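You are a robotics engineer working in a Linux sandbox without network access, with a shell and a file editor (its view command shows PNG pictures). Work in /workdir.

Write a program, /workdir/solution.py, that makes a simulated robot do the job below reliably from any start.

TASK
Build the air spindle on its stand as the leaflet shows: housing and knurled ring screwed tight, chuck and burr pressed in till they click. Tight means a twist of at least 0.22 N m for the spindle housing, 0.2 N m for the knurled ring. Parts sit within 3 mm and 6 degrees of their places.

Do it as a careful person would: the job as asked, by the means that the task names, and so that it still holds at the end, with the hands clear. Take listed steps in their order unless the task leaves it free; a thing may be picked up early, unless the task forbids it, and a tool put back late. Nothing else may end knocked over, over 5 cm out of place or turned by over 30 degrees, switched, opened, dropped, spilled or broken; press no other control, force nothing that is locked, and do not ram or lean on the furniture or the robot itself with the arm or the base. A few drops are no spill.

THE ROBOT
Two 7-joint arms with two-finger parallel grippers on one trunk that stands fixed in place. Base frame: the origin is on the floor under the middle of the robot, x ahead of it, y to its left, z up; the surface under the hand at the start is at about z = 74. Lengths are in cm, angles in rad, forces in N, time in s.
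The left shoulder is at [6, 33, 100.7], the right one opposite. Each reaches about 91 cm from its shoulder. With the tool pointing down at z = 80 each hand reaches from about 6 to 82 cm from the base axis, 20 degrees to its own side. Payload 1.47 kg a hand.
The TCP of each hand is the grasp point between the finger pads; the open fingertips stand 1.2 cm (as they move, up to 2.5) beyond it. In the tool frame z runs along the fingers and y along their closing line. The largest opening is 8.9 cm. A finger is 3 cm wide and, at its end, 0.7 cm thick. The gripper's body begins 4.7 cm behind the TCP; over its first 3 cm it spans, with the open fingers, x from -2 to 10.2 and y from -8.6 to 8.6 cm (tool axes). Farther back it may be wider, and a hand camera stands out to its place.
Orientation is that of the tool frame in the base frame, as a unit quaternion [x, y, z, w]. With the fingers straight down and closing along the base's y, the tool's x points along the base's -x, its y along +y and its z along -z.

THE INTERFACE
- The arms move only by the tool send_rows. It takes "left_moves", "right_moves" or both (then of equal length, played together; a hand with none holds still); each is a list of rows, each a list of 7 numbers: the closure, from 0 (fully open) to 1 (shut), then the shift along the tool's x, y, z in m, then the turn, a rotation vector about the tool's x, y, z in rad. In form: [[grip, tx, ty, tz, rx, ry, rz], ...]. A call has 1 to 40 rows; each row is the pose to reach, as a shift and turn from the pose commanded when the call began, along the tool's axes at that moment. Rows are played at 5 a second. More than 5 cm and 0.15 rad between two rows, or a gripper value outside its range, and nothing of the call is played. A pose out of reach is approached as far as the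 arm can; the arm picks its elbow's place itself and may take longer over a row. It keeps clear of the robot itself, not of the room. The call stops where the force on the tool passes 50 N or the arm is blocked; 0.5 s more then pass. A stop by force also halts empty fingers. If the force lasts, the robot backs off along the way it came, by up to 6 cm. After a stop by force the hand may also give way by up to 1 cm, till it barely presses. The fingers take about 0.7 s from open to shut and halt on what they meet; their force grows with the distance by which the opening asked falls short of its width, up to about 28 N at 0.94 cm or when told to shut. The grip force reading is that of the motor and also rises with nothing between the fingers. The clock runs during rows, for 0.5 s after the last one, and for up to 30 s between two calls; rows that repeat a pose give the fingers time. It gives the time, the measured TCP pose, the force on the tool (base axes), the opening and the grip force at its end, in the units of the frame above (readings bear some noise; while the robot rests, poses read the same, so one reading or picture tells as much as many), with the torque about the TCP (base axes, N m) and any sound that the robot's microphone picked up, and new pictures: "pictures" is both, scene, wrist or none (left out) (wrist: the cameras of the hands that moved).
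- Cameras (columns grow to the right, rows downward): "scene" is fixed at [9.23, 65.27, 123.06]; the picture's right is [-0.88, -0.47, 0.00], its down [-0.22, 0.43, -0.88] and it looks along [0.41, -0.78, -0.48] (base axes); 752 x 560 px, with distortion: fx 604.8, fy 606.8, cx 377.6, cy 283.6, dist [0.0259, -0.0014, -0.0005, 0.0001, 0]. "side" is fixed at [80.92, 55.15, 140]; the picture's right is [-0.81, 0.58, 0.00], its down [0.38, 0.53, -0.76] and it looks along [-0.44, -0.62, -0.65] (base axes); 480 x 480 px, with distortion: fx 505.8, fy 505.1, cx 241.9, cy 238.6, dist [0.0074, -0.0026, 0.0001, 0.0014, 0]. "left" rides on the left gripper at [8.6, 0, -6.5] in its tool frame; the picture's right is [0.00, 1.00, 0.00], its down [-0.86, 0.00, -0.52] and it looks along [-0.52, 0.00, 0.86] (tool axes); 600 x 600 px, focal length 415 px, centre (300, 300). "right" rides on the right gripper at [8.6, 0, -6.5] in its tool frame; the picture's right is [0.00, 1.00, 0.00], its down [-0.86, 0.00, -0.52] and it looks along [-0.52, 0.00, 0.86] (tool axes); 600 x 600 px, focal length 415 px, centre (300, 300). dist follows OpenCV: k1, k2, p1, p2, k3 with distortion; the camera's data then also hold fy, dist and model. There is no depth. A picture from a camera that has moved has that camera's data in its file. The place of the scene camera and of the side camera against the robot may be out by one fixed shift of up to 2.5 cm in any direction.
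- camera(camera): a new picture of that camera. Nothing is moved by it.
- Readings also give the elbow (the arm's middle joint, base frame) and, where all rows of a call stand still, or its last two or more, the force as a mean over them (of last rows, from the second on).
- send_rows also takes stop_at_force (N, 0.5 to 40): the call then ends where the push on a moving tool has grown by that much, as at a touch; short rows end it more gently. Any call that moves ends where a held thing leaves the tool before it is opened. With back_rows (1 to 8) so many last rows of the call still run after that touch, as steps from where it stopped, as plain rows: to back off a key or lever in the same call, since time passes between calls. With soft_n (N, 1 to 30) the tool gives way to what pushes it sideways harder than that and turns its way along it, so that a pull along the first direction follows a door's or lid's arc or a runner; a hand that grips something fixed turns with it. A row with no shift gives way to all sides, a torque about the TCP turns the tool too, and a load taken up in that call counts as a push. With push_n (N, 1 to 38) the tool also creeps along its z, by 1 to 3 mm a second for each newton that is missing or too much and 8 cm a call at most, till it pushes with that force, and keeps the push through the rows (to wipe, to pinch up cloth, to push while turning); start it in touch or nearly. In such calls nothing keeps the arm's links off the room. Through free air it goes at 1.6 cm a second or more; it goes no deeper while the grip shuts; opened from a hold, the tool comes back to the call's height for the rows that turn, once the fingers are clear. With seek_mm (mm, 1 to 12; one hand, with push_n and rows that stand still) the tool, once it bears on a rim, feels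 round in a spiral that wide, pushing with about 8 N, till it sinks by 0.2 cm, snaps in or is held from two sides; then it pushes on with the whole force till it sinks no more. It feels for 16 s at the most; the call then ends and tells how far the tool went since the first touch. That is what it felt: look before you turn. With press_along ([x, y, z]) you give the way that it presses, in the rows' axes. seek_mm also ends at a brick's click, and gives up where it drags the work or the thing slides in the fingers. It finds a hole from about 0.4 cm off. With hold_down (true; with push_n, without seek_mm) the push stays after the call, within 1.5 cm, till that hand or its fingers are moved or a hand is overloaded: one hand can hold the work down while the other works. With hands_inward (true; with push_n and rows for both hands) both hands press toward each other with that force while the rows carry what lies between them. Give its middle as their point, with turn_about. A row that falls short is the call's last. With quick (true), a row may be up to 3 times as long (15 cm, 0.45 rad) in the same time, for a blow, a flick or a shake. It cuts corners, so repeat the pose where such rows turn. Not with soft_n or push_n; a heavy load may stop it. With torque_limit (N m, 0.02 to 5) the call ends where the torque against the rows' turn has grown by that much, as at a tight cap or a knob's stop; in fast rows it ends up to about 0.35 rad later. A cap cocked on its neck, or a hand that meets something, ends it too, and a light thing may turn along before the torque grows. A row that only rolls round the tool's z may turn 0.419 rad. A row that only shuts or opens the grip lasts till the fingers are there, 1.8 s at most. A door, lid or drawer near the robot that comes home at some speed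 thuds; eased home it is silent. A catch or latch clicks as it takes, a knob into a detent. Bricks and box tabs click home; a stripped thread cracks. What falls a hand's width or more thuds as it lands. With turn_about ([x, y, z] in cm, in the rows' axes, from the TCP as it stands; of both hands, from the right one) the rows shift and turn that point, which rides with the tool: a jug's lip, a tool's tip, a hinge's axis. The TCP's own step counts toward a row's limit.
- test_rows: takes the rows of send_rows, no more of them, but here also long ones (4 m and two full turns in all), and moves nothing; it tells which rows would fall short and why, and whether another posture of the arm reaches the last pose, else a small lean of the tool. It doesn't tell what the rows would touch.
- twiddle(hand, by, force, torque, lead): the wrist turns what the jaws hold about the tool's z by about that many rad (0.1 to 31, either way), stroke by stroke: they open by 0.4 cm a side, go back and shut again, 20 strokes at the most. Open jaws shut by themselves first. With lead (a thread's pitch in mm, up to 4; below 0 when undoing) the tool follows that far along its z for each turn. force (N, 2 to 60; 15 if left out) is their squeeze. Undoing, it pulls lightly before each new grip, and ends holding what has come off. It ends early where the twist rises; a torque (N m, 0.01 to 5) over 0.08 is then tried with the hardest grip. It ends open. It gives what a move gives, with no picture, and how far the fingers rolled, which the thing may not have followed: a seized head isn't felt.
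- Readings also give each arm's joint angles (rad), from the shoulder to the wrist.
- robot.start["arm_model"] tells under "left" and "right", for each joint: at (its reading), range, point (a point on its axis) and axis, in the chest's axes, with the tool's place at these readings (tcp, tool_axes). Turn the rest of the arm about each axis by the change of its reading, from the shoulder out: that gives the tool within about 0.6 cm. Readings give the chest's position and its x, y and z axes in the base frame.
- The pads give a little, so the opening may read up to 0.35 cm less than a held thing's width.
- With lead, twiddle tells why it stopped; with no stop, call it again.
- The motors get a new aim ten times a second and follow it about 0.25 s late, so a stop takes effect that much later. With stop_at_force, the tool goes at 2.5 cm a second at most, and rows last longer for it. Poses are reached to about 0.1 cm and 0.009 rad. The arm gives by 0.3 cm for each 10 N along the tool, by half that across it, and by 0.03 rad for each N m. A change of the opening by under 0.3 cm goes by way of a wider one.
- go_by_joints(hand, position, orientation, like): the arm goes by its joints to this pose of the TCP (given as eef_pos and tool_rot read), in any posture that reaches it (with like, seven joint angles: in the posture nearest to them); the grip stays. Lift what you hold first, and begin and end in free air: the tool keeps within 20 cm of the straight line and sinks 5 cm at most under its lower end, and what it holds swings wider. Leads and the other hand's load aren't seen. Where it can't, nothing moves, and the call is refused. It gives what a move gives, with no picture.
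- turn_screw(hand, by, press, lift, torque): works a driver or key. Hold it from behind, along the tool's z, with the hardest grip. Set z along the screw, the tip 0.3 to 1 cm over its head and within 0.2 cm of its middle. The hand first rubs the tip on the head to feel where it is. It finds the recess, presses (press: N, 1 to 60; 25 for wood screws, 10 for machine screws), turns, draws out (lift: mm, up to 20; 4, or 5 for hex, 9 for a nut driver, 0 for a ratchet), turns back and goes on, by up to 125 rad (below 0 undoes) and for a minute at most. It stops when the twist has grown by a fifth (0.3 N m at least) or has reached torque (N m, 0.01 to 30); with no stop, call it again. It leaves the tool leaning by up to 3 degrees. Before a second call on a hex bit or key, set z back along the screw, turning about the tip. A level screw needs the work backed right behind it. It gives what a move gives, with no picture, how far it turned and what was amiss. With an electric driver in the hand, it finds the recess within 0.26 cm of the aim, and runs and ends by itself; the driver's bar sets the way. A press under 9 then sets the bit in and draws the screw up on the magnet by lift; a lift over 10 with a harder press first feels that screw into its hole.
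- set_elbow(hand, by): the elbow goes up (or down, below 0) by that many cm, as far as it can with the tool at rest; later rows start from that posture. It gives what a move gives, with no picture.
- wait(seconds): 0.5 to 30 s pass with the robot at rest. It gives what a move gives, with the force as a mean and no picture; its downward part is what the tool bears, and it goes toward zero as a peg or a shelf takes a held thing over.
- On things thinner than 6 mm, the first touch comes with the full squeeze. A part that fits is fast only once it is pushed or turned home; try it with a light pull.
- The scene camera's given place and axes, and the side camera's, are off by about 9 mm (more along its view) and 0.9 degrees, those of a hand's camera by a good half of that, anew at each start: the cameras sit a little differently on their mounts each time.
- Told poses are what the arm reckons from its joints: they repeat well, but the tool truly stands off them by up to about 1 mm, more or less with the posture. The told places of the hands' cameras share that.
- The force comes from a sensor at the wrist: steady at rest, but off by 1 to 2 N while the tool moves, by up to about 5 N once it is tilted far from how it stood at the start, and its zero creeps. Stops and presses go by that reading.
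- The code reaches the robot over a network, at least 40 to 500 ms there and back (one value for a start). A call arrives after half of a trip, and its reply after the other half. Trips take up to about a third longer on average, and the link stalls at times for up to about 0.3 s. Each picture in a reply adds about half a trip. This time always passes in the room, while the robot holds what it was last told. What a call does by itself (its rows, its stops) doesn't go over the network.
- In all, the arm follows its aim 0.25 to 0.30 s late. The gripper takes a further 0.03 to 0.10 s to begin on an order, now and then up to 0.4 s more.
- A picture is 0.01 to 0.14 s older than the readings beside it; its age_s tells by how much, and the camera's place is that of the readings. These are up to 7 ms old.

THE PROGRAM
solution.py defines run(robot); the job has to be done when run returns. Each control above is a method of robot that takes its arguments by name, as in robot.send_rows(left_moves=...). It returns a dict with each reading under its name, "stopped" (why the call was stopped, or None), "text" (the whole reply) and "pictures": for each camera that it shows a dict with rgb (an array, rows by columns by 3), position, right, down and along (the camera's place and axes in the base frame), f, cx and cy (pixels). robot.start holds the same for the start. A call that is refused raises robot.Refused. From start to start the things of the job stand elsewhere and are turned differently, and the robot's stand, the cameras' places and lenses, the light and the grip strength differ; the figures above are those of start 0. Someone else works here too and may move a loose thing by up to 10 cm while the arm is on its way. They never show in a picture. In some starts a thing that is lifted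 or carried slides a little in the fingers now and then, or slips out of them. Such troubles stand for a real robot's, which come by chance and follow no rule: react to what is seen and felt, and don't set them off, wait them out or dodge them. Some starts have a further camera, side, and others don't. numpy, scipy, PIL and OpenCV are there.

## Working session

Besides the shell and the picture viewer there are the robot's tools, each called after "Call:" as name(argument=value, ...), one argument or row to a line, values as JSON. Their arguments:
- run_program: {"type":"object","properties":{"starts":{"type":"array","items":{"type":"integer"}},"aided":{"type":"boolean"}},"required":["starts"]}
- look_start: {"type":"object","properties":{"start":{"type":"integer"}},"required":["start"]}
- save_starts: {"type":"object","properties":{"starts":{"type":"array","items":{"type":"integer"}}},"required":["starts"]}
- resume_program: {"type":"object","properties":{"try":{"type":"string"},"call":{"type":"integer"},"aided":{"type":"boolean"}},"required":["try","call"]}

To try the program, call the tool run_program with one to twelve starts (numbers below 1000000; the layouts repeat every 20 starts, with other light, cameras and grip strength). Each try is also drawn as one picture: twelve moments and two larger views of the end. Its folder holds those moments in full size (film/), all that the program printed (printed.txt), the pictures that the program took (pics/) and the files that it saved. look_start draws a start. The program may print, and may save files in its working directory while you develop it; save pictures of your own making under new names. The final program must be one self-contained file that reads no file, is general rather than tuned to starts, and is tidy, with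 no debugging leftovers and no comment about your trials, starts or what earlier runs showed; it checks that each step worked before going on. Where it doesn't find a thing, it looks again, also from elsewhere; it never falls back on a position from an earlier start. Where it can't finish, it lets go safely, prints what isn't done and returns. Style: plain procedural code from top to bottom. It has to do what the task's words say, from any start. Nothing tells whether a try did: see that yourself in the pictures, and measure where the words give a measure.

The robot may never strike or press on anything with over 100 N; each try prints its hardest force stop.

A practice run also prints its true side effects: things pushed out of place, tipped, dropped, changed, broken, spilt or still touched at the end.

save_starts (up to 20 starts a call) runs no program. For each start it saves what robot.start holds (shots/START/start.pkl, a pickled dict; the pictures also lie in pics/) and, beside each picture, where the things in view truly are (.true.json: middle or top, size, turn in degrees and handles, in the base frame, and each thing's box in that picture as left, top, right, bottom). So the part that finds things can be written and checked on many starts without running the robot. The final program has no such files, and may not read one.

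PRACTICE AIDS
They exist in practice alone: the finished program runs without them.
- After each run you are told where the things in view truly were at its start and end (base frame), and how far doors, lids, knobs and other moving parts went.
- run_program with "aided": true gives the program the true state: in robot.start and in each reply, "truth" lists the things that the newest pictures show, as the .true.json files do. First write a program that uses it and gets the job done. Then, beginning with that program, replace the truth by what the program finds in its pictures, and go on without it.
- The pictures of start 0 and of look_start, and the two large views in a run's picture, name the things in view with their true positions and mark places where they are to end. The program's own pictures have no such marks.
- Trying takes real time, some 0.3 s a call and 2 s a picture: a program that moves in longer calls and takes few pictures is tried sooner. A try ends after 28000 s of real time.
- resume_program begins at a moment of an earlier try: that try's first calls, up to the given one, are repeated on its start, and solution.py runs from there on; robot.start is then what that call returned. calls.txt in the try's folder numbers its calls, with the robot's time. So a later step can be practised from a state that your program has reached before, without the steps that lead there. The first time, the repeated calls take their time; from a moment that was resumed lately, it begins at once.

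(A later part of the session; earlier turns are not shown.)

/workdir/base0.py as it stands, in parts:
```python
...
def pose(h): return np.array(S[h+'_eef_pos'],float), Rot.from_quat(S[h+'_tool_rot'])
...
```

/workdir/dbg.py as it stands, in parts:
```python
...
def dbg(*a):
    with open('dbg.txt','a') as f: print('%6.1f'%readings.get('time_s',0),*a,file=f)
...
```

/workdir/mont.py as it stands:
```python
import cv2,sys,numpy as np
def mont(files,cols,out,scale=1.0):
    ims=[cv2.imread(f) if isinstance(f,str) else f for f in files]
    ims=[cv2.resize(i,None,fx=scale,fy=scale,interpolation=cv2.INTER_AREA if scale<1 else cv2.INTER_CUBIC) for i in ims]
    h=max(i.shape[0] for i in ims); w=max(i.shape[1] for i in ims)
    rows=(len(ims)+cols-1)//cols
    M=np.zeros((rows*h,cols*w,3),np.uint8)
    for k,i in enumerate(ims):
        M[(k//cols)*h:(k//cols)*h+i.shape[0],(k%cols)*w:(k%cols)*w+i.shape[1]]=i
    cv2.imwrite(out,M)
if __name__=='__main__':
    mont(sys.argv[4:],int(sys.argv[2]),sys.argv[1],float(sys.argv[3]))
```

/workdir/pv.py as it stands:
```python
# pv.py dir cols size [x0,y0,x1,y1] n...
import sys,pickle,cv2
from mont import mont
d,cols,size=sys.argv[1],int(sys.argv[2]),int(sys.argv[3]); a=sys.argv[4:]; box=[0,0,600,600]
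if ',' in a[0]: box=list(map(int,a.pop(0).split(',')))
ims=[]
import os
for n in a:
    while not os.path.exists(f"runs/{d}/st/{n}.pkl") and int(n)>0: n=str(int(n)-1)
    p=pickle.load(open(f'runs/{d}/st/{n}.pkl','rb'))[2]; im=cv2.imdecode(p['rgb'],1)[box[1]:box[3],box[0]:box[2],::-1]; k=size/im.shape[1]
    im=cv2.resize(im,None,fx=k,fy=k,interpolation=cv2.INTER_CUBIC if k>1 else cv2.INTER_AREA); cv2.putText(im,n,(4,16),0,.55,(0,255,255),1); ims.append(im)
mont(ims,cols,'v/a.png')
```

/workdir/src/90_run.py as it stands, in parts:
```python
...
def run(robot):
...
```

Call:
run_program(
  starts=[4,3,2,15],
  aided=true,
)

```text
start 4: the program ran to its end; ended at 901 s after 413 calls; force stops 0; side effects: none; picture: runs/012_start4/film.png
truly, at the start (base frame, cm): float piston middle [45.4, 26.2, 75.0], turned 112.0 degrees; fibre vane middle [33.5, -20.6, 76.7], turned 0.0 degrees; float piston middle [24.5, 21.3, 75.0], turned 113.0 degrees; fibre vane middle [33.5, -24.2, 76.7], turned 0.0 degrees; float piston middle [31.2, 1.1, 75.0], turned -171.0 degrees; fibre vane middle [33.5, -27.8, 76.7], turned 0.0 degrees; float piston middle [31.2, 24.3, 75.0], turned 15.0 degrees; fibre vane middle [33.5, -31.4, 76.7], turned 0.0 degrees; bronze end plate middle [47.0, 6.8, 75.4], turned -18.0 degrees; red end plate middle [42.1, -23.5, 74.5], turned 48.0 degrees; ball bearing middle [55.1, 1.5, 74.4], turned -172.0 degrees; ball bearing middle [39.2, 18.5, 74.4], turned -168.0 degrees; slotted rotor middle [56.3, -5.2, 77.7], turned -138.0 degrees; motor liner middle [56.7, 10.9, 76.3], turned -10.0 degrees; spindle nose middle [23.9, -21.2, 77.3], turned -23.0 degrees; rubber bellows middle [51.5, -45.7, 75.2], turned 117.0 degrees
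truly, at the end (base frame, cm): float piston middle [44.2, -7.3, 79.0], turned -158.0 degrees; fibre vane middle [46.7, -6.2, 83.1], turned -11.0 degrees; float piston middle [46.8, -4.7, 79.0], turned 124.0 degrees; fibre vane middle [45.3, -7.2, 83.1], turned 80.0 degrees; float piston middle [46.8, -7.3, 79.0], turned -148.0 degrees; fibre vane middle [45.7, -4.7, 83.1], turned -100.0 degrees; float piston middle [44.2, -4.7, 79.0], turned -1.0 degrees; fibre vane middle [44.2, -5.7, 83.1], turned -11.0 degrees; bronze end plate middle [45.5, -6.0, 79.7], turned -32.0 degrees; red end plate middle [45.5, -6.0, 85.6], turned 76.0 degrees; ball bearing middle [45.5, -6.0, 86.1], turned -173.0 degrees; ball bearing middle [45.5, -5.9, 80.7], turned -161.0 degrees; slotted rotor middle [45.5, -6.0, 84.0], turned -101.0 degrees; motor liner middle [45.5, -6.0, 83.1], turned -41.0 degrees; spindle nose middle [45.5, -6.0, 90.4], turned -25.0 degrees; rubber bellows middle [45.5, -6.0, 89.0], turned 162.0 degrees
Setback at the piston: stopped in row 16 (left hand): the held thing left the tool; the commanded pose is now the measured one
Setback at the housing: stopped in row 8 (left hand): the held thing left the tool; the commanded pose is now the measured one
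Setback at the nose: stopped in row 12 (right hand): the held thing left the tool; the commanded pose is now the measured one
The spindle is built.

start 3: the program ran to its end; ended at 197 s after 93 calls; force stops 0; side effects: none; picture: runs/012_start3/film.png
truly, at the start (base frame, cm): float piston middle [73.8, 7.1, 75.0], turned -63.0 degrees; fibre vane middle [43.5, -20.6, 76.7], turned 0.0 degrees; float piston middle [49.2, -3.7, 74.4], turned -116.0 degrees; fibre vane middle [43.5, -24.2, 76.7], turned 0.0 degrees; float piston middle [46.3, -21.8, 75.0], turned 46.0 degrees; fibre vane middle [43.5, -27.8, 76.7], turned 0.0 degrees; float piston middle [49.2, 14.6, 75.0], turned 174.0 degrees; fibre vane middle [43.5, -31.4, 76.7], turned 0.0 degrees; bronze end plate middle [39.0, -1.4, 75.4], turned -131.0 degrees; red end plate middle [59.8, 5.2, 74.5], turned -5.0 degrees; ball bearing middle [52.4, 6.7, 74.4], turned -110.0 degrees; ball bearing middle [72.2, 14.9, 74.4], turned -86.0 degrees; slotted rotor middle [36.5, -24.5, 77.7], turned 126.0 degrees; motor liner middle [58.5, 18.8, 76.3], turned -94.0 degrees; spindle nose middle [58.5, -19.7, 77.3], turned 108.0 degrees; rubber bellows middle [42.9, -43.2, 75.2], turned 159.0 degrees
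truly, at the end (base frame, cm): float piston middle [56.8, -7.3, 79.0], turned -113.0 degrees; fibre vane middle [43.5, -20.6, 76.7], turned 0.0 degrees; float piston middle [49.2, -3.7, 74.4], turned -116.0 degrees; fibre vane middle [43.5, -24.2, 76.7], turned 0.0 degrees; float piston middle [46.3, -21.8, 75.0], turned 46.0 degrees; fibre vane middle [43.5, -27.8, 76.7], turned 0.0 degrees; float piston middle [56.8, -4.7, 79.0], turned 174.0 degrees; fibre vane middle [43.5, -31.4, 76.7], turned 0.0 degrees; bronze end plate middle [39.0, -1.4, 75.4], turned -131.0 degrees; red end plate middle [59.8, 5.2, 74.5], turned -5.0 degrees; ball bearing middle [52.4, 6.7, 74.4], turned -110.0 degrees; ball bearing middle [72.2, 14.9, 74.4], turned -86.0 degrees; slotted rotor middle [36.5, -24.5, 77.7], turned 126.0 degrees; motor liner middle [58.5, 18.8, 76.3], turned -94.0 degrees; spindle nose middle [58.5, -19.7, 77.3], turned 108.0 degrees; rubber bellows middle [42.9, -43.2, 75.2], turned 159.0 degrees
Setback at the piston: no hand can get at the piston
Setback at the piston: no hand can get at the piston
Setback at the piston: no hand can get at the piston
Setback at the piston: no hand can get at the piston
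Setback at the piston: no hand can get at the piston
Setback at the piston: no hand can get at the piston
Setback at the piston: no hand can get at the piston
Setback at the piston: no hand can get at the piston
Not built in: piston, piston, bronze plate, bearing, rotor, liner, vane, vane, vane, vane, red plate, bearing, housing, nose, bellows, ring, chuck, burr

start 2: the program ran to its end; ended at 1065 s after 477 calls; force stops 0; side effects: none; picture: runs/012_start2/film.png
truly, at the start (base frame, cm): float piston middle [56.9, 42.1, 75.0], turned 152.0 degrees; fibre vane middle [43.5, -10.6, 76.7], turned 0.0 degrees; float piston middle [58.7, 0.4, 76.2], turned -91.0 degrees; fibre vane middle [43.5, -14.2, 76.7], turned 0.0 degrees; float piston middle [45.6, 13.2, 75.0], turned -176.0 degrees; fibre vane middle [43.5, -17.8, 76.7], turned 0.0 degrees; float piston middle [50.0, 21.7, 75.0], turned -18.0 degrees; fibre vane middle [43.5, -21.4, 76.7], turned 0.0 degrees; bronze end plate middle [47.4, 1.3, 75.4], turned 68.0 degrees; red end plate middle [67.9, -0.7, 74.5], turned -30.0 degrees; ball bearing middle [69.6, 40.3, 74.4], turned 57.0 degrees; ball bearing middle [50.0, 32.1, 74.4], turned 78.0 degrees; slotted rotor middle [54.6, 15.0, 75.7], turned -180.0 degrees; motor liner middle [59.8, 17.0, 76.3], turned -132.0 degrees; spindle nose middle [40.4, 6.2, 77.3], turned 9.0 degrees; rubber bellows middle [50.7, -15.8, 75.2], turned 128.0 degrees
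truly, at the end (base frame, cm): float piston middle [54.2, 2.7, 79.0], turned 102.0 degrees; fibre vane middle [55.7, 5.2, 83.1], turned -98.0 degrees; float piston middle [56.8, 2.7, 79.0], turned -46.0 degrees; fibre vane middle [55.3, 2.7, 83.1], turned -98.0 degrees; float piston middle [54.3, 5.3, 79.0], turned -169.0 degrees; fibre vane middle [56.8, 3.9, 83.1], turned -7.0 degrees; float piston middle [56.8, 5.2, 79.0], turned -14.0 degrees; fibre vane middle [54.1, 4.2, 83.1], turned -7.0 degrees; bronze end plate middle [55.5, 4.0, 79.7], turned 65.0 degrees; red end plate middle [55.5, 4.0, 85.6], turned -31.0 degrees; ball bearing middle [55.5, 4.0, 86.1], turned 27.0 degrees; ball bearing middle [55.5, 4.0, 80.7], turned 42.0 degrees; slotted rotor middle [55.5, 4.0, 84.0], turned -97.0 degrees; motor liner middle [55.5, 4.0, 83.1], turned -149.0 degrees; spindle nose middle [55.5, 4.0, 90.4], turned -127.0 degrees; rubber bellows middle [55.5, 4.0, 89.0], turned 136.0 degrees
Setback at the nose: stopped in row 10 (left hand): the held thing left the tool; the commanded pose is now the measured one
Setback at the ring: the ring is not home
Setback at the ring: the ring is nowhere to be seen
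Setback at the ring: the ring is nowhere to be seen
Setback at the ring: the ring is nowhere to be seen
Setback at the ring: the ring is nowhere to be seen
Setback at the ring: the ring is nowhere to be seen
Setback at the ring: the ring is nowhere to be seen
Setback at the ring: the ring is nowhere to be seen
Not built in: ring, chuck, burr

start 15: the program ran to its end; ended at 235 s after 144 calls; force stops 0; side effects: none; picture: runs/012_start15/film.png
truly, at the start (base frame, cm): float piston middle [57.6, 24.2, 75.0], turned -131.0 degrees; fibre vane middle [53.5, -20.6, 76.7], turned 0.0 degrees; float piston middle [60.0, -16.1, 75.0], turned 56.0 degrees; fibre vane middle [53.5, -24.2, 76.7], turned 0.0 degrees; float piston middle [76.1, 7.9, 75.0], turned -27.0 degrees; fibre vane middle [53.5, -27.8, 76.7], turned 0.0 degrees; float piston middle [79.8, 5.9, 75.0], turned 18.0 degrees; fibre vane middle [53.5, -31.4, 76.7], turned 0.0 degrees; bronze end plate middle [77.0, -5.1, 75.4], turned -168.0 degrees; red end plate middle [51.9, -41.2, 74.5], turned -165.0 degrees; ball bearing middle [61.1, 5.1, 74.4], turned -46.0 degrees; ball bearing middle [74.0, 13.3, 74.4], turned -92.0 degrees; slotted rotor middle [62.3, -22.0, 77.7], turned 131.0 degrees; motor liner middle [51.6, 1.9, 76.3], turned 150.0 degrees; spindle nose middle [81.3, -30.3, 77.3], turned 33.0 degrees; rubber bellows middle [72.7, -33.7, 75.2], turned 151.0 degrees
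truly, at the end (base frame, cm): float piston middle [64.2, -4.7, 79.0], turned -119.0 degrees; fibre vane middle [53.5, -20.6, 76.7], turned 0.0 degrees; float piston middle [66.7, -7.2, 79.0], turned 38.0 degrees; fibre vane middle [53.5, -24.2, 76.7], turned 0.0 degrees; float piston middle [64.3, -7.2, 79.0], turned -62.0 degrees; fibre vane middle [53.5, -27.8, 76.7], turned 0.0 degrees; float piston middle [66.8, -4.7, 79.0], turned -2.0 degrees; fibre vane middle [53.5, -31.4, 76.7], turned 0.0 degrees; bronze end plate middle [77.8, -5.8, 75.6], turned -160.0 degrees; red end plate middle [51.9, -41.2, 74.5], turned -165.0 degrees; ball bearing middle [61.1, 5.1, 74.4], turned -46.0 degrees; ball bearing middle [74.0, 13.3, 74.4], turned -92.0 degrees; slotted rotor middle [62.3, -22.0, 77.7], turned 131.0 degrees; motor liner middle [51.6, 1.9, 76.3], turned 150.0 degrees; spindle nose middle [81.3, -30.3, 77.3], turned 33.0 degrees; rubber bellows middle [72.7, -33.7, 75.2], turned 151.0 degrees
Setback at the bronze plate: stopped in row 9 (right hand): the held thing left the tool; the commanded pose is now the measured one
Setback at the bronze plate: no hand can get at the bronze plate
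Setback at the bronze plate: no hand can get at the bronze plate
Setback at the bronze plate: no hand can get at the bronze plate
Setback at the bronze plate: no hand can get at the bronze plate
Setback at the bronze plate: no hand can get at the bronze plate
Setback at the bronze plate: no hand can get at the bronze plate
Setback at the bronze plate: no hand can get at the bronze plate
Not built in: bronze plate, bearing, rotor, liner, vane, vane, vane, vane, red plate, bearing, housing, nose, bellows, ring, chuck, burr
```

```bash
cd /workdir; grep -v '   #' runs/012_start4/dbg.txt | cut -c1-170 | grep -v -e '  work' -e '  top' -e '  err' | head -190
```

```text
  23.9 SURVEY 7 20 [] []
  23.9 PLAN piston left top cost 0.3 [24.47 21.37 74.94] roll 107 stretch 14.3 gap 2.3
  53.3 PICK piston left seen [24.53 21.33 73.97] [ 0.06 -0.04 -0.  ] up 1.00 score 0.87 share 0.87
  56.7   gap 0.88 grip [ 0.02 -0.01  3.63] -> [-0.02  0.    3.63] 0.91
  60.8   inhand [-0. -0.  0.] 0.97 was 0.91
  60.8 GONE rotor [56.16 -5.07 77.67]
  63.7 TOUCH piston -0.04 [0.03 0.06]
  66.0 SEEN piston ['-0.06/0.84', '-0.06/0.87']
  75.4 FOUND rotor [56.21 -5.08 77.67] up 1.00 score 0.60
  75.4 PLAN piston left top cost 0.3 [31.12 24.4  74.94] roll 124 stretch 19.0 gap 2.3
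  83.8 PICK piston left seen [31.27 24.32 73.97] [ 0.15 -0.08  0.  ] up 1.00 score 0.93 share 0.93
  87.0   gap 0.88 grip [-0.01  0.1   3.6 ] -> [-0.03  0.    3.6 ] 0.88
  90.8   inhand [0. 0. 0.] 0.97 was 0.88
  94.6 TOUCH piston -0.02 [-0.    0.08]
  96.9 SEEN piston ['0.01/0.90', '0.01/0.90']
  96.9 PLAN piston left top cost 0.6 [45.49 26.28 74.94] roll 130 stretch 32.5 gap 2.3
 102.2 PICK piston left seen [45.48 26.23 73.97] [-0.01 -0.05 -0.  ] up 1.00 score 0.88 share 0.88
 105.2   gap 0.88 grip [0.02 0.01 3.63] -> [0.01 0.   3.63] 1.00
 109.6 TROUBLE stopped in row 16 (left hand): the held thing left the tool; the commanded pose is now the measured one
 110.7 DROPPED piston [46.87 -7.27 84.9 ]
 162.0 FOUND piston [46.93 48.92 74.45] up 0.00 score 0.85
 162.0 PLAN piston left top cost 0.7 [31.12  1.22 74.94] roll 127 stretch 32.9 gap 2.3
 170.4 PICK piston left seen [31.3   1.17 73.97] [ 0.18 -0.05  0.  ] up 1.00 score 0.86 share 0.86
 173.4   gap 0.88 grip [-0.04 -0.02  3.61] -> [-0.02  0.    3.61] 0.84
 176.4   inhand [0.01 0.   0.  ] 1.00 was 0.84
 179.7 TOUCH piston 0.78 [-0.06  0.06]
 197.2 SEEK piston -0.12 [-0.02  0.02]
 200.0 SEEN piston ['-0.04/0.84', '-0.04/0.87']
 200.0 PLAN piston left foot cost 1.6 [46.93 48.92 74.45] roll 162 stretch 34.7 gap 2.3
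 206.4 PICK piston left seen [45.99 48.74 74.45] [ 0.02 -0.11 -0.  ] up 0.00 score 0.92 share 0.92
 210.8   gap 0.88 grip [ 0.74 -0.02  2.07] -> [0.7  0.   2.07] 0.80
 221.3   inhand [-0.  0.  0.] 0.86 was 0.80
 223.2 PASS piston [-0.03  0.08  0.01] [ 0.01 -0.07  0.  ] 0.55
 226.6   gap 0.88 grip [-0.07  0.06  3.66] -> [-0.1   0.    3.66] 0.81
 235.0   inhand [0.01 0.   0.  ] 0.97 was 0.81
 235.0 GONE rotor [56.21 -5.08 77.67]
 238.9 TOUCH piston -0.06 [-0.06  0.09]
 241.2 SEEN piston ['-0.04/0.94', '-0.04/0.96']
 249.6 FOUND rotor [56.21 -5.1  77.67] up 1.00 score 0.59
 249.6 PLAN bronze plate left top cost 0.7 [47.08  6.82 75.34] roll 78 stretch 41.1 gap 6.4
 258.7 PICK bronze plate left seen [47.09  6.78 73.98] [ 0.01 -0.04  0.  ] up 1.00 score 0.71 share 0.71
 261.7   gap 4.93 grip [0.02 0.09 3.48] -> [-0.03  0.    3.48] 0.66
 264.5   inhand [ 0.  0. -0.] 0.71 was 0.66
 267.9 TOUCH bronze plate 0.00 [0.01 0.01]
 270.6 SEEN bronze plate ['0.01/0.69', '0.01/0.69']
 270.6 PLAN bearing left top cost 0.6 [39.25 18.51 74.4 ] roll 24 stretch 28.7 gap 4.0
 276.0 PICK bearing left seen [39.24 18.52 73.99] [-0.01  0.    0.  ] up 1.00 score 0.70 share 0.70
 279.2   gap 2.53 grip [ 0.03 -0.03  2.79] -> [0.02 0.   2.79] 0.81
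 282.9   inhand [-0. -0. -0.] 0.78 was 0.81
 285.7 TOUCH bearing 0.06 [-0.05  0.02]
 288.0 SEEN bearing ['-0.09/0.82', '-0.09/0.81']
 288.0 PLAN rotor right top cost 0.8 [56.21 -5.1  77.67] roll 256 stretch 50.0 gap 4.8
 297.2 PICK rotor right seen [56.19 -5.12 74.  ] [-0.01 -0.02 -0.  ] up 1.00 score 0.58 share 0.68
 301.0   gap 3.39 grip [ 0.03 -0.03  5.39] -> [-0.    0.01  5.39] 0.69
 304.1   inhand [0. 0. 0.] 0.69 was 0.69
 307.1 TOUCH rotor 0.01 [-0.06 -0.05]
 310.0 SEEN rotor ['-0.03/0.69', '-0.03/0.69']
 310.0 PLAN liner left top cost 0.8 [56.76 10.92 76.29] roll 54 stretch 47.9 gap 6.4
 318.0 PICK liner left seen [56.75 10.92 73.99] [-0.01  0.    0.  ] up 1.00 score 0.66 share 0.66
 321.2   gap 4.96 grip [-0.02 -0.04  5.12] -> [-0.02  0.    5.12] 0.45
 324.8   inhand [0.05 0.   0.  ] 0.38 was 0.45
 331.8 TOUCH liner 0.35 [0.02 0.05]
 348.9 SEEK liner 0.35 [-0.01 -0.04]
 349.9   inhand [0.1 0.  0. ] 0.37 was 0.45
 349.9   SLID? [0.   0.01 0.3 ] [ 0.   -0.01 -0.  ] 0.59
 352.3 TOUCH liner 0.07 [ 0.09 -0.03]
 355.0 SEEN liner ['0.08/0.73', '0.08/0.72']
 355.0 PLAN vane right top cost 0.5 [ 33.33 -20.38  76.66] roll 336 stretch 23.8 gap 1.7
 364.8 PICK vane right seen [ 34.07 -20.28  74.  ] [ 0.74  0.1  -0.78] up 1.00 score 0.39 share 0.60
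 364.8 PLAN vane right top cost 0.7 [ 33.43 -31.24  76.66] roll 176 stretch 19.2 gap 1.7
 373.8 PICK vane right seen [ 33.59 -31.3   74.78] [ 0.16 -0.07 -0.  ] up 1.00 score 0.91 share 0.91
 376.9   gap 0.32 grip [1.12 0.02 4.96] -> [1.14 0.01 4.96] 0.48
 381.1   inhand [-0.05  0.01 -0.  ] 0.64 was 0.48
 381.1   slots [-0.06 -0.   -0.  ] 80.1 0.65
 385.3 TOUCH vane 2.15 [-0.12  0.05]
 404.7 SEEK vane -0.04 [-0.03 -0.06]
 408.2 SEEN vane ['-0.04/0.50', '-0.03/0.52']
 408.2 PLAN vane right top cost 0.4 [ 33.34 -23.99  76.66] roll 161 stretch 20.5 gap 1.7
 411.6 PICK vane right seen [ 33.52 -24.15  74.78] [ 0.17 -0.16 -0.  ] up 1.00 score 0.91 share 0.92
 414.6   gap 0.32 grip [1.02 0.05 4.98] -> [1.06 0.01 4.98] 0.51
 418.4   inhand [-0.07  0.01  0.  ] 1.00 was 0.51
 418.4   slots [-0.02  0.01 -0.  ] 80.0 0.55
 424.5 TOUCH vane -0.04 [ 0.05 -0.06]
 427.6 SEEN vane ['-0.14/0.67', '-0.16/0.92']
 427.6 PLAN vane right top cost 0.5 [ 33.36 -27.63  76.66] roll 169 stretch 19.6 gap 1.7
 432.2 PICK vane right seen [ 33.53 -27.74  74.78] [ 0.17 -0.1  -0.  ] up 1.00 score 0.79 share 0.79
 435.2   gap 0.32 grip [1.11 0.05 5.01] -> [1.14 0.01 5.01] 0.57
 439.9   inhand [-0.09  0.01 -0.  ] 1.00 was 0.57
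 439.9   slots [-0.01 -0.01 -0.  ] 79.7 0.70
 445.9 TOUCH vane -0.03 [-0.05  0.02]
 449.2 SEEN vane ['0.09/0.85', '0.11/0.72']
 449.2 PLAN vane right top cost 2.7 [ 34.07 -20.28  75.88] roll 61 stretch 23.9 gap 1.7
 452.7 PICK vane right seen [ 34.1  -19.66  74.  ] [ 0.03  0.62 -0.  ] up 1.00 score 0.02 share 0.24
 462.2 FOUND vane [ 33.38 -20.51  76.66] up 1.00 score 0.62
 462.2 PLAN vane right top cost 0.6 [ 33.38 -20.51  76.66] roll 337 stretch 23.7 gap 1.7
 467.2 PICK vane right seen [ 33.34 -20.66  74.78] [-0.03 -0.15 -0.  ] up 1.00 score 0.99 share 0.99
 470.4   gap 0.32 grip [ 1.07 -0.04  4.97] -> [ 1.03 -0.    4.97] 0.56
 473.9   inhand [-0.07  0.02 -0.  ] 1.00 was 0.56
 473.9   slots [ 0.01  0.02 -0.  ] 78.2 0.70
 480.0 TOUCH vane -0.04 [ 0.02 -0.03]
 483.1 SEEN vane ['-0.06/0.42', '-0.05/0.64']
 483.1 PLAN red plate right top cost 0.5 [ 41.96 -23.26  74.55] roll 315 stretch 29.7 gap 6.4
 487.2 PICK red plate right seen [ 41.96 -23.45  74.01] [ 0.   -0.19 -0.  ] up 1.00 score 0.61 share 0.61
 490.2   gap 4.88 grip [-0.03  0.01  2.74] -> [-0.11  0.    2.74] 0.69
 493.9   inhand [0.01 0.   0.  ] 0.71 was 0.69
 498.2 TOUCH red plate -0.01 [0.06 0.04]
 500.6 SEEN red plate ['-0.04/0.72', '-0.04/0.72']
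 500.6 PLAN bearing right top cost 0.9 [54.95  1.62 74.41] roll 325 stretch 52.4 gap 4.0
 505.2 PICK bearing right seen [54.92  1.47 73.99] [-0.03 -0.16  0.  ] up 1.00 score 0.64 share 0.64
 508.2   gap 2.56 grip [-0.03 -0.06  2.8 ] -> [-0.07  0.    2.8 ] 0.85
 511.7   inhand [0. 0. 0.] 0.73 was 0.85
 515.3 TOUCH bearing 0.04 [ 0.03 -0.04]
 517.6 SEEN bearing ['0.04/0.78', '0.04/0.78']
 517.6 PLAN housing left top cost 0.4 [28.36  9.82 78.89] roll 61 stretch 25.3 gap 7.4
 524.5 PICK housing left seen [28.43  9.86 74.  ] [0.07 0.04 0.  ] up 1.00 score 0.55 share 0.66
 528.1   gap 5.89 grip [-0.06 -0.01  7.63] -> [ 0.04 -0.01  7.63] 0.42
 530.6 TROUBLE stopped in row 8 (left hand): the held thing left the tool; the commanded pose is now the measured one
 531.6 DROPPED housing [34.03  4.73 86.43]
 549.5 FOUND housing [ 23.58 -16.47  76.95] up 0.00 score 0.55
 549.5 PLAN housing right foot cost 2.6 [ 23.58 -16.47  76.95] roll 114 stretch 15.9 gap 7.4
 556.5 PICK housing right seen [ 18.9  -14.94  76.95] [-0.06 -0.04 -0.  ] up 0.00 score 0.62 share 0.62
 560.9   gap 5.79 grip [-3.18 -0.02  1.01] -> [-3.23  0.01  1.01] 0.21
 571.6   inhand [-0.05  0.01  0.  ] 0.24 was 0.21
 573.5 PASS housing [ 0.29  0.09 -0.01] [ 0.26 -0.59  0.  ] 0.41
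 578.4   gap 5.79 grip [ 0.05 -0.06  7.72] -> [0.07 0.01 7.72] 0.22
 586.8   inhand [ 0. -0. -0.] 0.19 was 0.22
 595.6 TOUCH housing -0.08 [-0.    0.01]
 695.8 SEEN housing ['-0.06/0.61', '-0.06/0.60']
 695.8 PLAN nose right top cost 0.3 [ 23.82 -21.16  77.27] roll 266 stretch 14.2 gap 3.8
 704.1 PICK nose right seen [ 23.76 -21.2   73.96] [-0.06 -0.04 -0.  ] up 1.00 score 0.75 share 0.75
 707.7   gap 2.37 grip [ 0.   -0.01  5.27] -> [-0.07  0.01  5.27] 0.75
 711.0 TROUBLE stopped in row 12 (right hand): the held thing left the tool; the commanded pose is now the measured one
 712.0 DROPPED nose [ 38.6  -10.84  93.38]
 718.5 FOUND nose [ 30.73 -16.57  77.28] up 1.00 score 0.58
 718.5 PLAN nose right top cost 0.4 [ 30.73 -16.57  77.28] roll 266 stretch 22.3 gap 3.8
 722.3 PICK nose right seen [ 30.8  -16.64  73.97] [ 0.07 -0.07  0.  ] up 1.00 score 0.70 share 0.70
 725.9   gap 2.37 grip [-0.06  0.01  5.31] -> [-0.09  0.01  5.31] 0.74
 729.7   inhand [ 0.02  0.   -0.  ] 0.75 was 0.74
 732.8 TOUCH nose -0.03 [-0.01 -0.04]
 735.5 SEEN nose ['-0.04/0.70', '-0.05/0.71']
 735.5 PLAN bellows right top cost 0.7 [ 51.47 -45.57  75.19] roll 270 stretch 39.6 gap 5.6
 740.5 PICK bellows right seen [ 51.48 -45.57  74.  ] [ 0.01 -0.   -0.  ] up 1.00 score 0.42 share 0.42
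 743.5   gap 4.19 grip [-0.04 -0.06  2.71] -> [-0.11  0.    2.71] 0.32
 748.8   inhand [0. 0. 0.] 0.32 was 0.32
 755.3 TOUCH bellows 0.01 [ 0.   -0.11]
 758.2 SEEN bellows ['0.11/0.48', '0.12/0.45']
 758.2 PLAN ring right top cost 1.2 [ 72.8  -30.68  74.67] roll 313 stretch 59.2 gap 7.3
 764.6 PICK ring right seen [ 72.71 -30.85  73.98] [-0.09 -0.17  0.  ] up 1.00 score 0.38 share 0.53
 767.9   gap 5.89 grip [0.   0.04 2.33] -> [-0.02 -0.01  2.33] 0.49
 774.0   inhand [-0.04  0.01 -0.  ] 0.50 was 0.49
 780.9 TOUCH ring -0.00 [0.06 0.01]
 853.5 SEEN ring ['-0.16/0.43', '-0.17/0.48']
 853.5 PLAN chuck right top cost 0.9 [36.5  -0.23 75.52] roll 163 stretch 37.2 gap 3.2
 858.8 PICK chuck right seen [36.68 -0.33 73.99] [ 0.19 -0.1  -0.  ] up 1.00 score 0.89 share 0.90
 861.7   gap 1.76 grip [-0.07 -0.01  4.06] -> [-0.09  0.    4.06] 0.51
 866.1   inhand [-0.02  0.    0.  ] 0.55 was 0.51
 869.4 TOUCH chuck 0.01 [-0.02  0.02]
 875.0 SEEN chuck ['-0.07/0.71', '-0.07/0.71']
 875.0 PLAN burr right top cost 0.7 [ 54.37 -25.38  77.44] roll 171 stretch 41.5 gap 2.5
 879.4 PICK burr right seen [ 54.51 -25.59  75.1 ] [ 0.14 -0.21  0.  ] up 1.00 score 0.51 share 0.65
 882.3   gap 1.12 grip [0.01 0.06 4.77] -> [-0.03  0.01  4.77] 0.52
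 886.6   inhand [-0.01  0.01 -0.  ] 0.68 was 0.52
 889.0 TOUCH burr 1.76 [-0.05  0.04]
 891.9 SEEK burr 0.04 [ 0.06 -0.03]
 897.7 SEEN burr ['-0.06/0.63', '-0.06/0.66']
```

View /workdir/runs/012_start4/film.png

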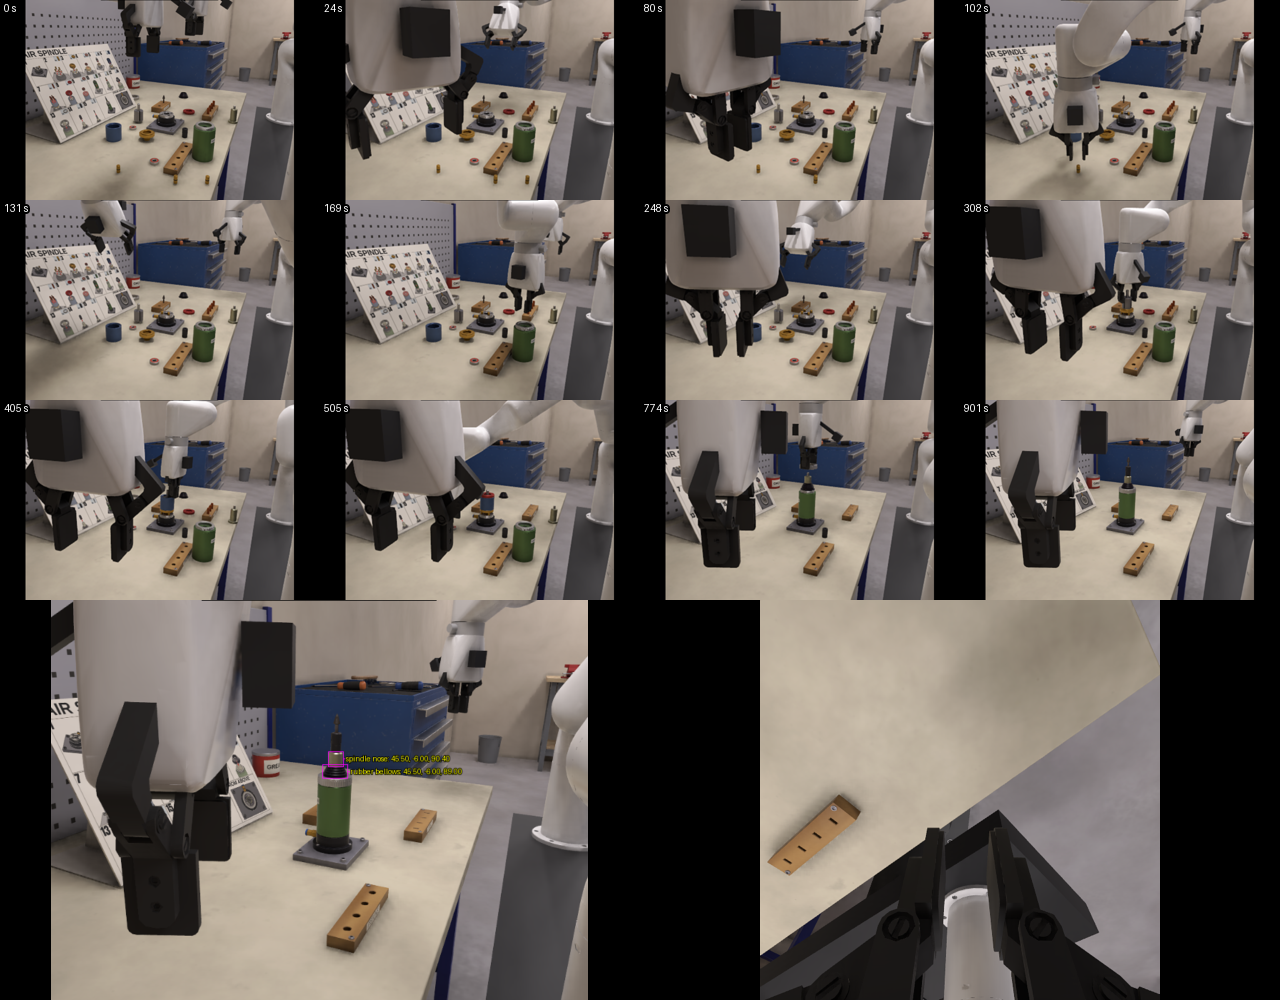

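```bash
cd /workdir && cat > lg.sh <<'E'
#!/bin/sh
# lg.sh run [from] [to] : compact log
grep -v -e '   #' -e '  work' -e '  top' -e '  err' -e '  inhand' -e '  gap' -e '  slots' runs/$1/dbg.txt | awk -v a=${2:-0} -v b=${3:-99999} '$1>=a && $1<=b' | sed 's/  */ /g; s/; the commanded pose.*//' | cut -c1-130
E
cat > odd.py <<'E'
# odd.py run... : only the unusual lines
import sys,re,glob
for d in [x for a in sys.argv[1:] for x in sorted(glob.glob('runs/'+a+('' if '_' in a else '_*')))]:
    print('==',d); last=None
    for l in open(d+'/dbg.txt'):
        w=l.split()
        if len(w)<2: continue
        k=w[1]; show=k in('GONE','FOUND','DROPPED','PUTDOWN','PASS','TROUBLE','SEEK','SLID?','NOTE','SURVEY','SHIFT')
        if k=='PLAN': show=w[w.index('cost')-1]!='top' or float(w[w.index('cost')+1])>3
        if k=='PICK': show=float(w[w.index('score')+1])<.35
        if k=='SEEN':
            v=[tuple(map(float,x)) for x in re.findall(r"(-?[\d.]+)/(-?[\d.]+)",l)]; b=max(v,key=lambda x:x[1]); show=abs(b[0])>.13 or b[1]<.4
        if show:
            s=re.sub(r'\s+',' ',l.strip()).replace('[ ','[').split('; the comm')[0][:125]
            if s.split(' ',1)[1]!=last: print(s)
            last=s.split(' ',1)[1]
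E
chmod +x lg.sh; python3 odd.py 012_start2 012_start3 012_start15 | head -90; grep -B1 -A3 'left the tool' runs/012_*/dbg.txt | grep '#[0-9]* send\|wait' | cut -c6-150
```

```text
== runs/012_start2
28.8 SURVEY 7 20 ['rotor'] []
102.4 SEEK piston -0.25 [0.05 0.06]
187.3 PLAN rotor right foot cost 3.5 [54.61 15.06 75.7 ] roll 227 stretch 59.0 gap 4.8
211.3 PASS rotor [0.18 0.07 -0.01] [-0.46 0.14 0. ] 0.74
232.1 SEEN rotor ['-0.18/0.69', '-0.18/0.63']
279.6 SEEN vane ['0.13/0.36', '-0.17/0.54']
334.2 SLID? [-0.09 -0.01 -0.01] [-0. -0.01 -0. ] 0.93
358.0 SEEK vane -0.00 [0.1 0.09]
525.1 SEEN housing ['-0.04/0.23', '-0.15/0.25']
536.6 TROUBLE stopped in row 10 (left hand): the held thing left the tool
537.6 DROPPED nose [50.38 4.82 94.81]
544.6 FOUND nose [42.92 10.54 75.43] up -0.12 score 0.50
544.6 PLAN nose left foot cost 1.6 [42.92 10.54 75.43] roll 96 stretch 35.6 gap 4.9
570.4 PASS nose [-0.04 -0.15 0. ] [0.36 0.44 -0. ] 0.81
610.9 SEEN bellows ['0.14/0.53', '0.15/0.52']
740.1 SEEN ring ['-0.27/0.44', '-0.28/0.56']
740.1 TROUBLE the ring is not home
741.5 PLAN ring left leaning cost 8.8 [55.57 3.96 87.44] roll 222 stretch 36.7 gap 7.3
751.7 PICK ring left seen [55.46 4.15 86.75] [-0.11 0.19 -0. ] up 1.00 score 0.17 share 0.57
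795.1 TROUBLE the ring is nowhere to be seen
== runs/012_start3
27.4 SURVEY 7 20 ['piston'] []
69.6 PLAN piston left leaning cost 7.5 [73.85 7.18 74.94] roll 138 stretch 60.5 gap 2.3
81.4 PUTDOWN piston [43.59 -10.4 77.3 ]
126.1 SEEK piston -0.00 [0.03 -0.01]
129.1 TROUBLE no hand can get at the piston
138.3 FOUND piston [49.25 -3.69 74.45] up 0.00 score 0.97
138.3 TROUBLE no hand can get at the piston
148.2 FOUND piston [46.35 -21.85 74.94] up 1.00 score 0.64
148.2 TROUBLE no hand can get at the piston
156.0 FOUND piston [49.26 -3.69 74.45] up 0.00 score 0.94
156.0 TROUBLE no hand can get at the piston
165.0 FOUND piston [46.39 -21.86 74.94] up 1.00 score 0.56
165.0 TROUBLE no hand can get at the piston
172.6 FOUND piston [49.24 -3.68 74.45] up 0.00 score 0.96
172.6 TROUBLE no hand can get at the piston
182.1 FOUND piston [46.43 -21.83 74.94] up 1.00 score 0.60
182.1 TROUBLE no hand can get at the piston
189.5 FOUND piston [49.27 -3.7 74.45] up 0.00 score 0.94
189.5 TROUBLE no hand can get at the piston
== runs/012_start15
23.3 SURVEY 7 20 [] []
66.7 SEEK piston -0.03 [0.07 0.07]
91.3 PLAN piston left leaning cost 7.6 [76.05 7.91 74.95] roll 153 stretch 61.6 gap 2.3
104.5 PUTDOWN piston [49.62 -8.3 77.15]
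135.1 SEEK piston 0.00 [0.03 -0.01]
137.5 PLAN piston left leaning cost 8.0 [79.76 5.86 74.93] roll 151 stretch 60.8 gap 2.3
150.6 PUTDOWN piston [53.45 -7.81 77.24]
181.3 PLAN bronze plate right leaning cost 8.1 [76.96 -5.14 75.33] roll 208 stretch 58.5 gap 6.4
189.8 PUTDOWN bronze plate [49.46 -8.04 77.21]
192.9 TROUBLE stopped in row 9 (right hand): the held thing left the tool
193.9 DROPPED bronze plate [68.13 -5.99 84.82]
201.2 FOUND bronze plate [77.72 -5.87 75.67] up 0.66 score 0.75
201.2 TROUBLE no hand can get at the bronze plate
205.8 FOUND bronze plate [77.72 -5.86 75.67] up 0.66 score 0.76
205.8 TROUBLE no hand can get at the bronze plate
210.6 FOUND bronze plate [77.72 -5.88 75.67] up 0.66 score 0.75
210.6 TROUBLE no hand can get at the bronze plate
215.3 FOUND bronze plate [77.71 -5.88 75.68] up 0.66 score 0.75
215.3 TROUBLE no hand can get at the bronze plate
219.8 FOUND bronze plate [77.71 -5.86 75.67] up 0.66 score 0.75
219.8 TROUBLE no hand can get at the bronze plate
224.4 FOUND bronze plate [77.7 -5.88 75.67] up 0.66 score 0.76
224.4 TROUBLE no hand can get at the bronze plate
229.0 FOUND bronze plate [77.72 -5.88 75.67] up 0.66 score 0.73
229.0 TROUBLE no hand can get at the bronze plate
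012_start15/dbg.txt: 189.8    #105 send_ro r 15  [68.02, -5.94, 84.93] F [0.4, -0.6, 0.3] Tz 0.08 gap 3.76 stopped in row 9 (right hand): the hel
012_start15/dbg.txt- 192.9    #106 wait r 0 {'seconds': 0.5} [68.13, -5.99, 84.82] F [0.7, -0.1, -0.4] Tz 0.06 gap 3.76 
012_start15/dbg.txt- 193.9    #107 wait r 0 {'seconds': 2} [68.13, -5.99, 84.82] F [0.5, -0.1, -0.3] Tz 0.04 gap 3.76 
012_start2/dbg.txt: 533.7    #240 send_ro l 12  [50.46, 4.87, 94.75] F [0.3, -0.1, -0.9] Tz -0.03 gap 1.24 stopped in row 10 (left hand): the hel
012_start2/dbg.txt- 536.6    #241 wait r 0 {'seconds': 0.5} [32.07, -51.85, 98.31] F [-0.2, -0.1, 0.2] Tz -0.01 gap 5.8 
012_start2/dbg.txt- 537.6    #242 wait r 0 {'seconds': 2} [32.07, -51.85, 98.31] F [-0.4, -0.1, 0.4] Tz -0.01 gap 5.8 
012_start4/dbg.txt: 105.2    #56 send_ro l 16  [46.88, -7.27, 84.89] F [0.0, -0.3, 0.3] Tz -0.01 gap 0.0 stopped in row 16 (left hand): the held 
012_start4/dbg.txt- 109.6    #57 wait r 0 {'seconds': 0.5} [32.22, -52.17, 98.28] F [-0.4, -0.2, 0.1] Tz 0.0 gap 8.88 
012_start4/dbg.txt- 110.7    #58 wait r 0 {'seconds': 2} [32.22, -52.17, 98.28] F [-0.2, -0.3, 0.1] Tz 0.0 gap 8.88 
012_start4/dbg.txt: 528.1    #287 send_ro l 14  [34.05, 4.6, 86.56] F [-0.3, -0.6, -0.1] Tz -0.01 gap 4.8 stopped in row 8 (left hand): the held 
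012_start4/dbg.txt- 530.6    #288 wait r 0 {'seconds': 0.5} [31.87, -51.91, 98.21] F [-0.4, -0.1, 0.1] Tz 0.01 gap 3.36 
012_start4/dbg.txt- 531.6    #289 wait r 0 {'seconds': 2} [31.87, -51.91, 98.21] F [-0.5, -0.1, 0.0] Tz 0.01 gap 3.36 
012_start4/dbg.txt: 707.7    #334 send_ro r 15  [38.59, -10.69, 93.44] F [-0.9, -0.3, -0.4] Tz 0.03 gap 1.25 stopped in row 12 (right hand): the 
012_start4/dbg.txt- 711.0    #335 wait r 0 {'seconds': 0.5} [38.6, -10.84, 93.38] F [-0.4, -0.2, -0.1] Tz 0.03 gap 1.25 
012_start4/dbg.txt- 712.0    #336 wait r 0 {'seconds': 2} [38.6, -10.84, 93.38] F [-0.4, -0.2, -0.1] Tz 0.02 gap 1.25 
```

```bash
cd /workdir && grep -h twiddle runs/012_start[24]/dbg.txt | cut -c1-260; grep -h -B1 'TOUCH \(ring\|hous\)' runs/012_start[24]/dbg.txt | grep '#' | cut -c1-120; for p in 'GONE rotor' 'SEEN housing' 'SEEN ring' 'PICK vane' 'TOUCH liner' 'gap 4.96'; do echo $p; grep -h -B6 "$p" runs/012_start[42]/dbg.txt | grep pic | tr '\n' ' '; echo; done; grep -h heard runs/012_start4/dbg.txt | cut -c1-200
```

```text
 423.0    #228 twiddle l 0 {'by': 30, 'force': 25, 'torque': 0.3, 'lead': 1.5} [55.55, 4.06, 86.25] F [0.4, -0.2, 0.1] Tz 0.0 gap 7.36 fingers rolled: 21.118 | strokes: 7
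 488.8    #229 twiddle l 0 {'by': 30, 'force': 25, 'torque': 0.3, 'lead': 1.5} [55.57, 4.06, 86.23] F [0.4, -0.5, 0.0] Tz 0.0 gap 7.45 fingers rolled: 3.595 | strokes: 4 | stopped: the twist at the wrist rose to the torque asked for
 629.1    #294 twiddle r 0 {'by': 30, 'force': 25, 'torque': 0.3, 'lead': 1.5} [55.51, 4.01, 89.87] F [-0.2, -0.2, 0.3] Tz 0.0 gap 7.28 fingers rolled: 10.245 | strokes: 9
 691.2    #295 twiddle r 0 {'by': 30, 'force': 25, 'torque': 0.3, 'lead': 1.5} [55.51, 3.96, 89.7] F [0.1, -0.3, 0.6] Tz 0.0 gap 7.33 fingers rolled: 8.186 | strokes: 5 | stopped: the twist at the wrist rose to the torque asked for
 595.6    #322 twiddle l 0 {'by': 30, 'force': 25, 'torque': 0.3, 'lead': 1.5} [45.47, -6.01, 85.82] F [0.0, -0.6, -0.5] Tz 0.0 gap 7.23 fingers rolled: 20.42 | strokes: 7
 660.1    #323 twiddle l 0 {'by': 30, 'force': 25, 'torque': 0.3, 'lead': 1.5} [45.52, -6.04, 85.78] F [0.0, -0.5, -0.4] Tz -0.01 gap 7.33 fingers rolled: 4.433 | strokes: 4 | stopped: the twist at the wrist rose to the torque asked for
 780.9    #378 twiddle r 0 {'by': 30, 'force': 25, 'torque': 0.3, 'lead': 1.5} [45.43, -6.0, 89.55] F [-0.4, 0.0, -0.1] Tz 0.02 gap 7.33 fingers rolled: 18.483 | strokes: 8 | stopped: the twist at the wrist rose to the torque asked for
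 414.5    #227 send_ro l 37 {'stop_at_force': 6} [55.53, 4.14, 86.32] F [0.2, -0.3, -1.9] Tz -0.03 gap 5.88 stopped in r
 622.4    #293 send_ro r 28 {'stop_at_force': 6} [55.5, 3.97, 89.97] F [-0.2, -0.3, 1.5] Tz -0.02 gap 5.85 stopped in ro
 586.8    #321 send_ro l 38 {'stop_at_force': 6} [45.48, -6.0, 86.34] F [2.5, 0.5, -0.2] Tz -0.02 gap 5.79 stopped in ro
 774.0    #377 send_ro r 29 {'stop_at_force': 6} [45.37, -6.03, 89.82] F [0.1, -0.2, 0.4] Tz 0.03 gap 5.89 stopped in ro
GONE rotor
  60.8    #24 pic  235.0    #117 pic 
SEEN housing
 525.1    #231 pic  695.8    #325 pic 
SEEN ring
 740.1    #297 pic  853.5    #380 pic 
PICK vane
 261.8    #141 pic  263.2    #143 pic  282.5    #154 pic  283.9    #156 pic  304.4    #167 pic  305.8    #169 pic  324.8    #180 pic  326.2    #182 pic  363.4    #189 pic  364.8    #191 pic  372.4    #193 pic  373.8    #195 pic  410.3    #207 pic  411.6    #209 pic  430.9    #220 pic  432.2    #222 pic  451.4    #233 pic  452.7    #235 pic  465.9    #242 pic  467.2    #244 pic 
TOUCH liner
 243.2    #134 pic  324.8    #178 pic 
gap 4.96
 151.5    #74 pic  153.1    #76 pic  156.2    #79 pic  159.3    #81 pic  235.4    #127 pic  236.8    #129 pic  239.8    #132 pic  243.2    #134 pic  364.3    #194 pic  365.9    #196 pic  369.0    #199 pic  372.8    #201 pic  316.7    #171 pic  318.0    #173 pic  321.2    #176 pic  324.8    #178 pic  349.9    #182 pic 
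 866.1    #391 send_ro r 11 {'stop_at_force': 6} [45.45, -5.94, 96.69] F [-0.3, -0.1, -1.0] Tz 0.01 gap 1.76 heard: snap | stopped in row 11 (right hand): TOUCH
 889.0    #407 send_ro r 2 {'push_n': 10, 'seek_mm': 2} [45.47, -5.98, 99.07] F [-1.3, -0.3, 0.6] Tz 0.03 gap 1.12 the right tool went since the first touch: [0.09, -0.05, -0.09] | heard: snap | stopp
```

```bash
cd /workdir && rm -f v/a.png; python3 pv.py 012_start4 4 400 24 176 178 182 189 191 325 380 && cp v/a.png v/b.png && python3 pv.py 012_start2 2 500 231 297
```

```text
(no output)
```

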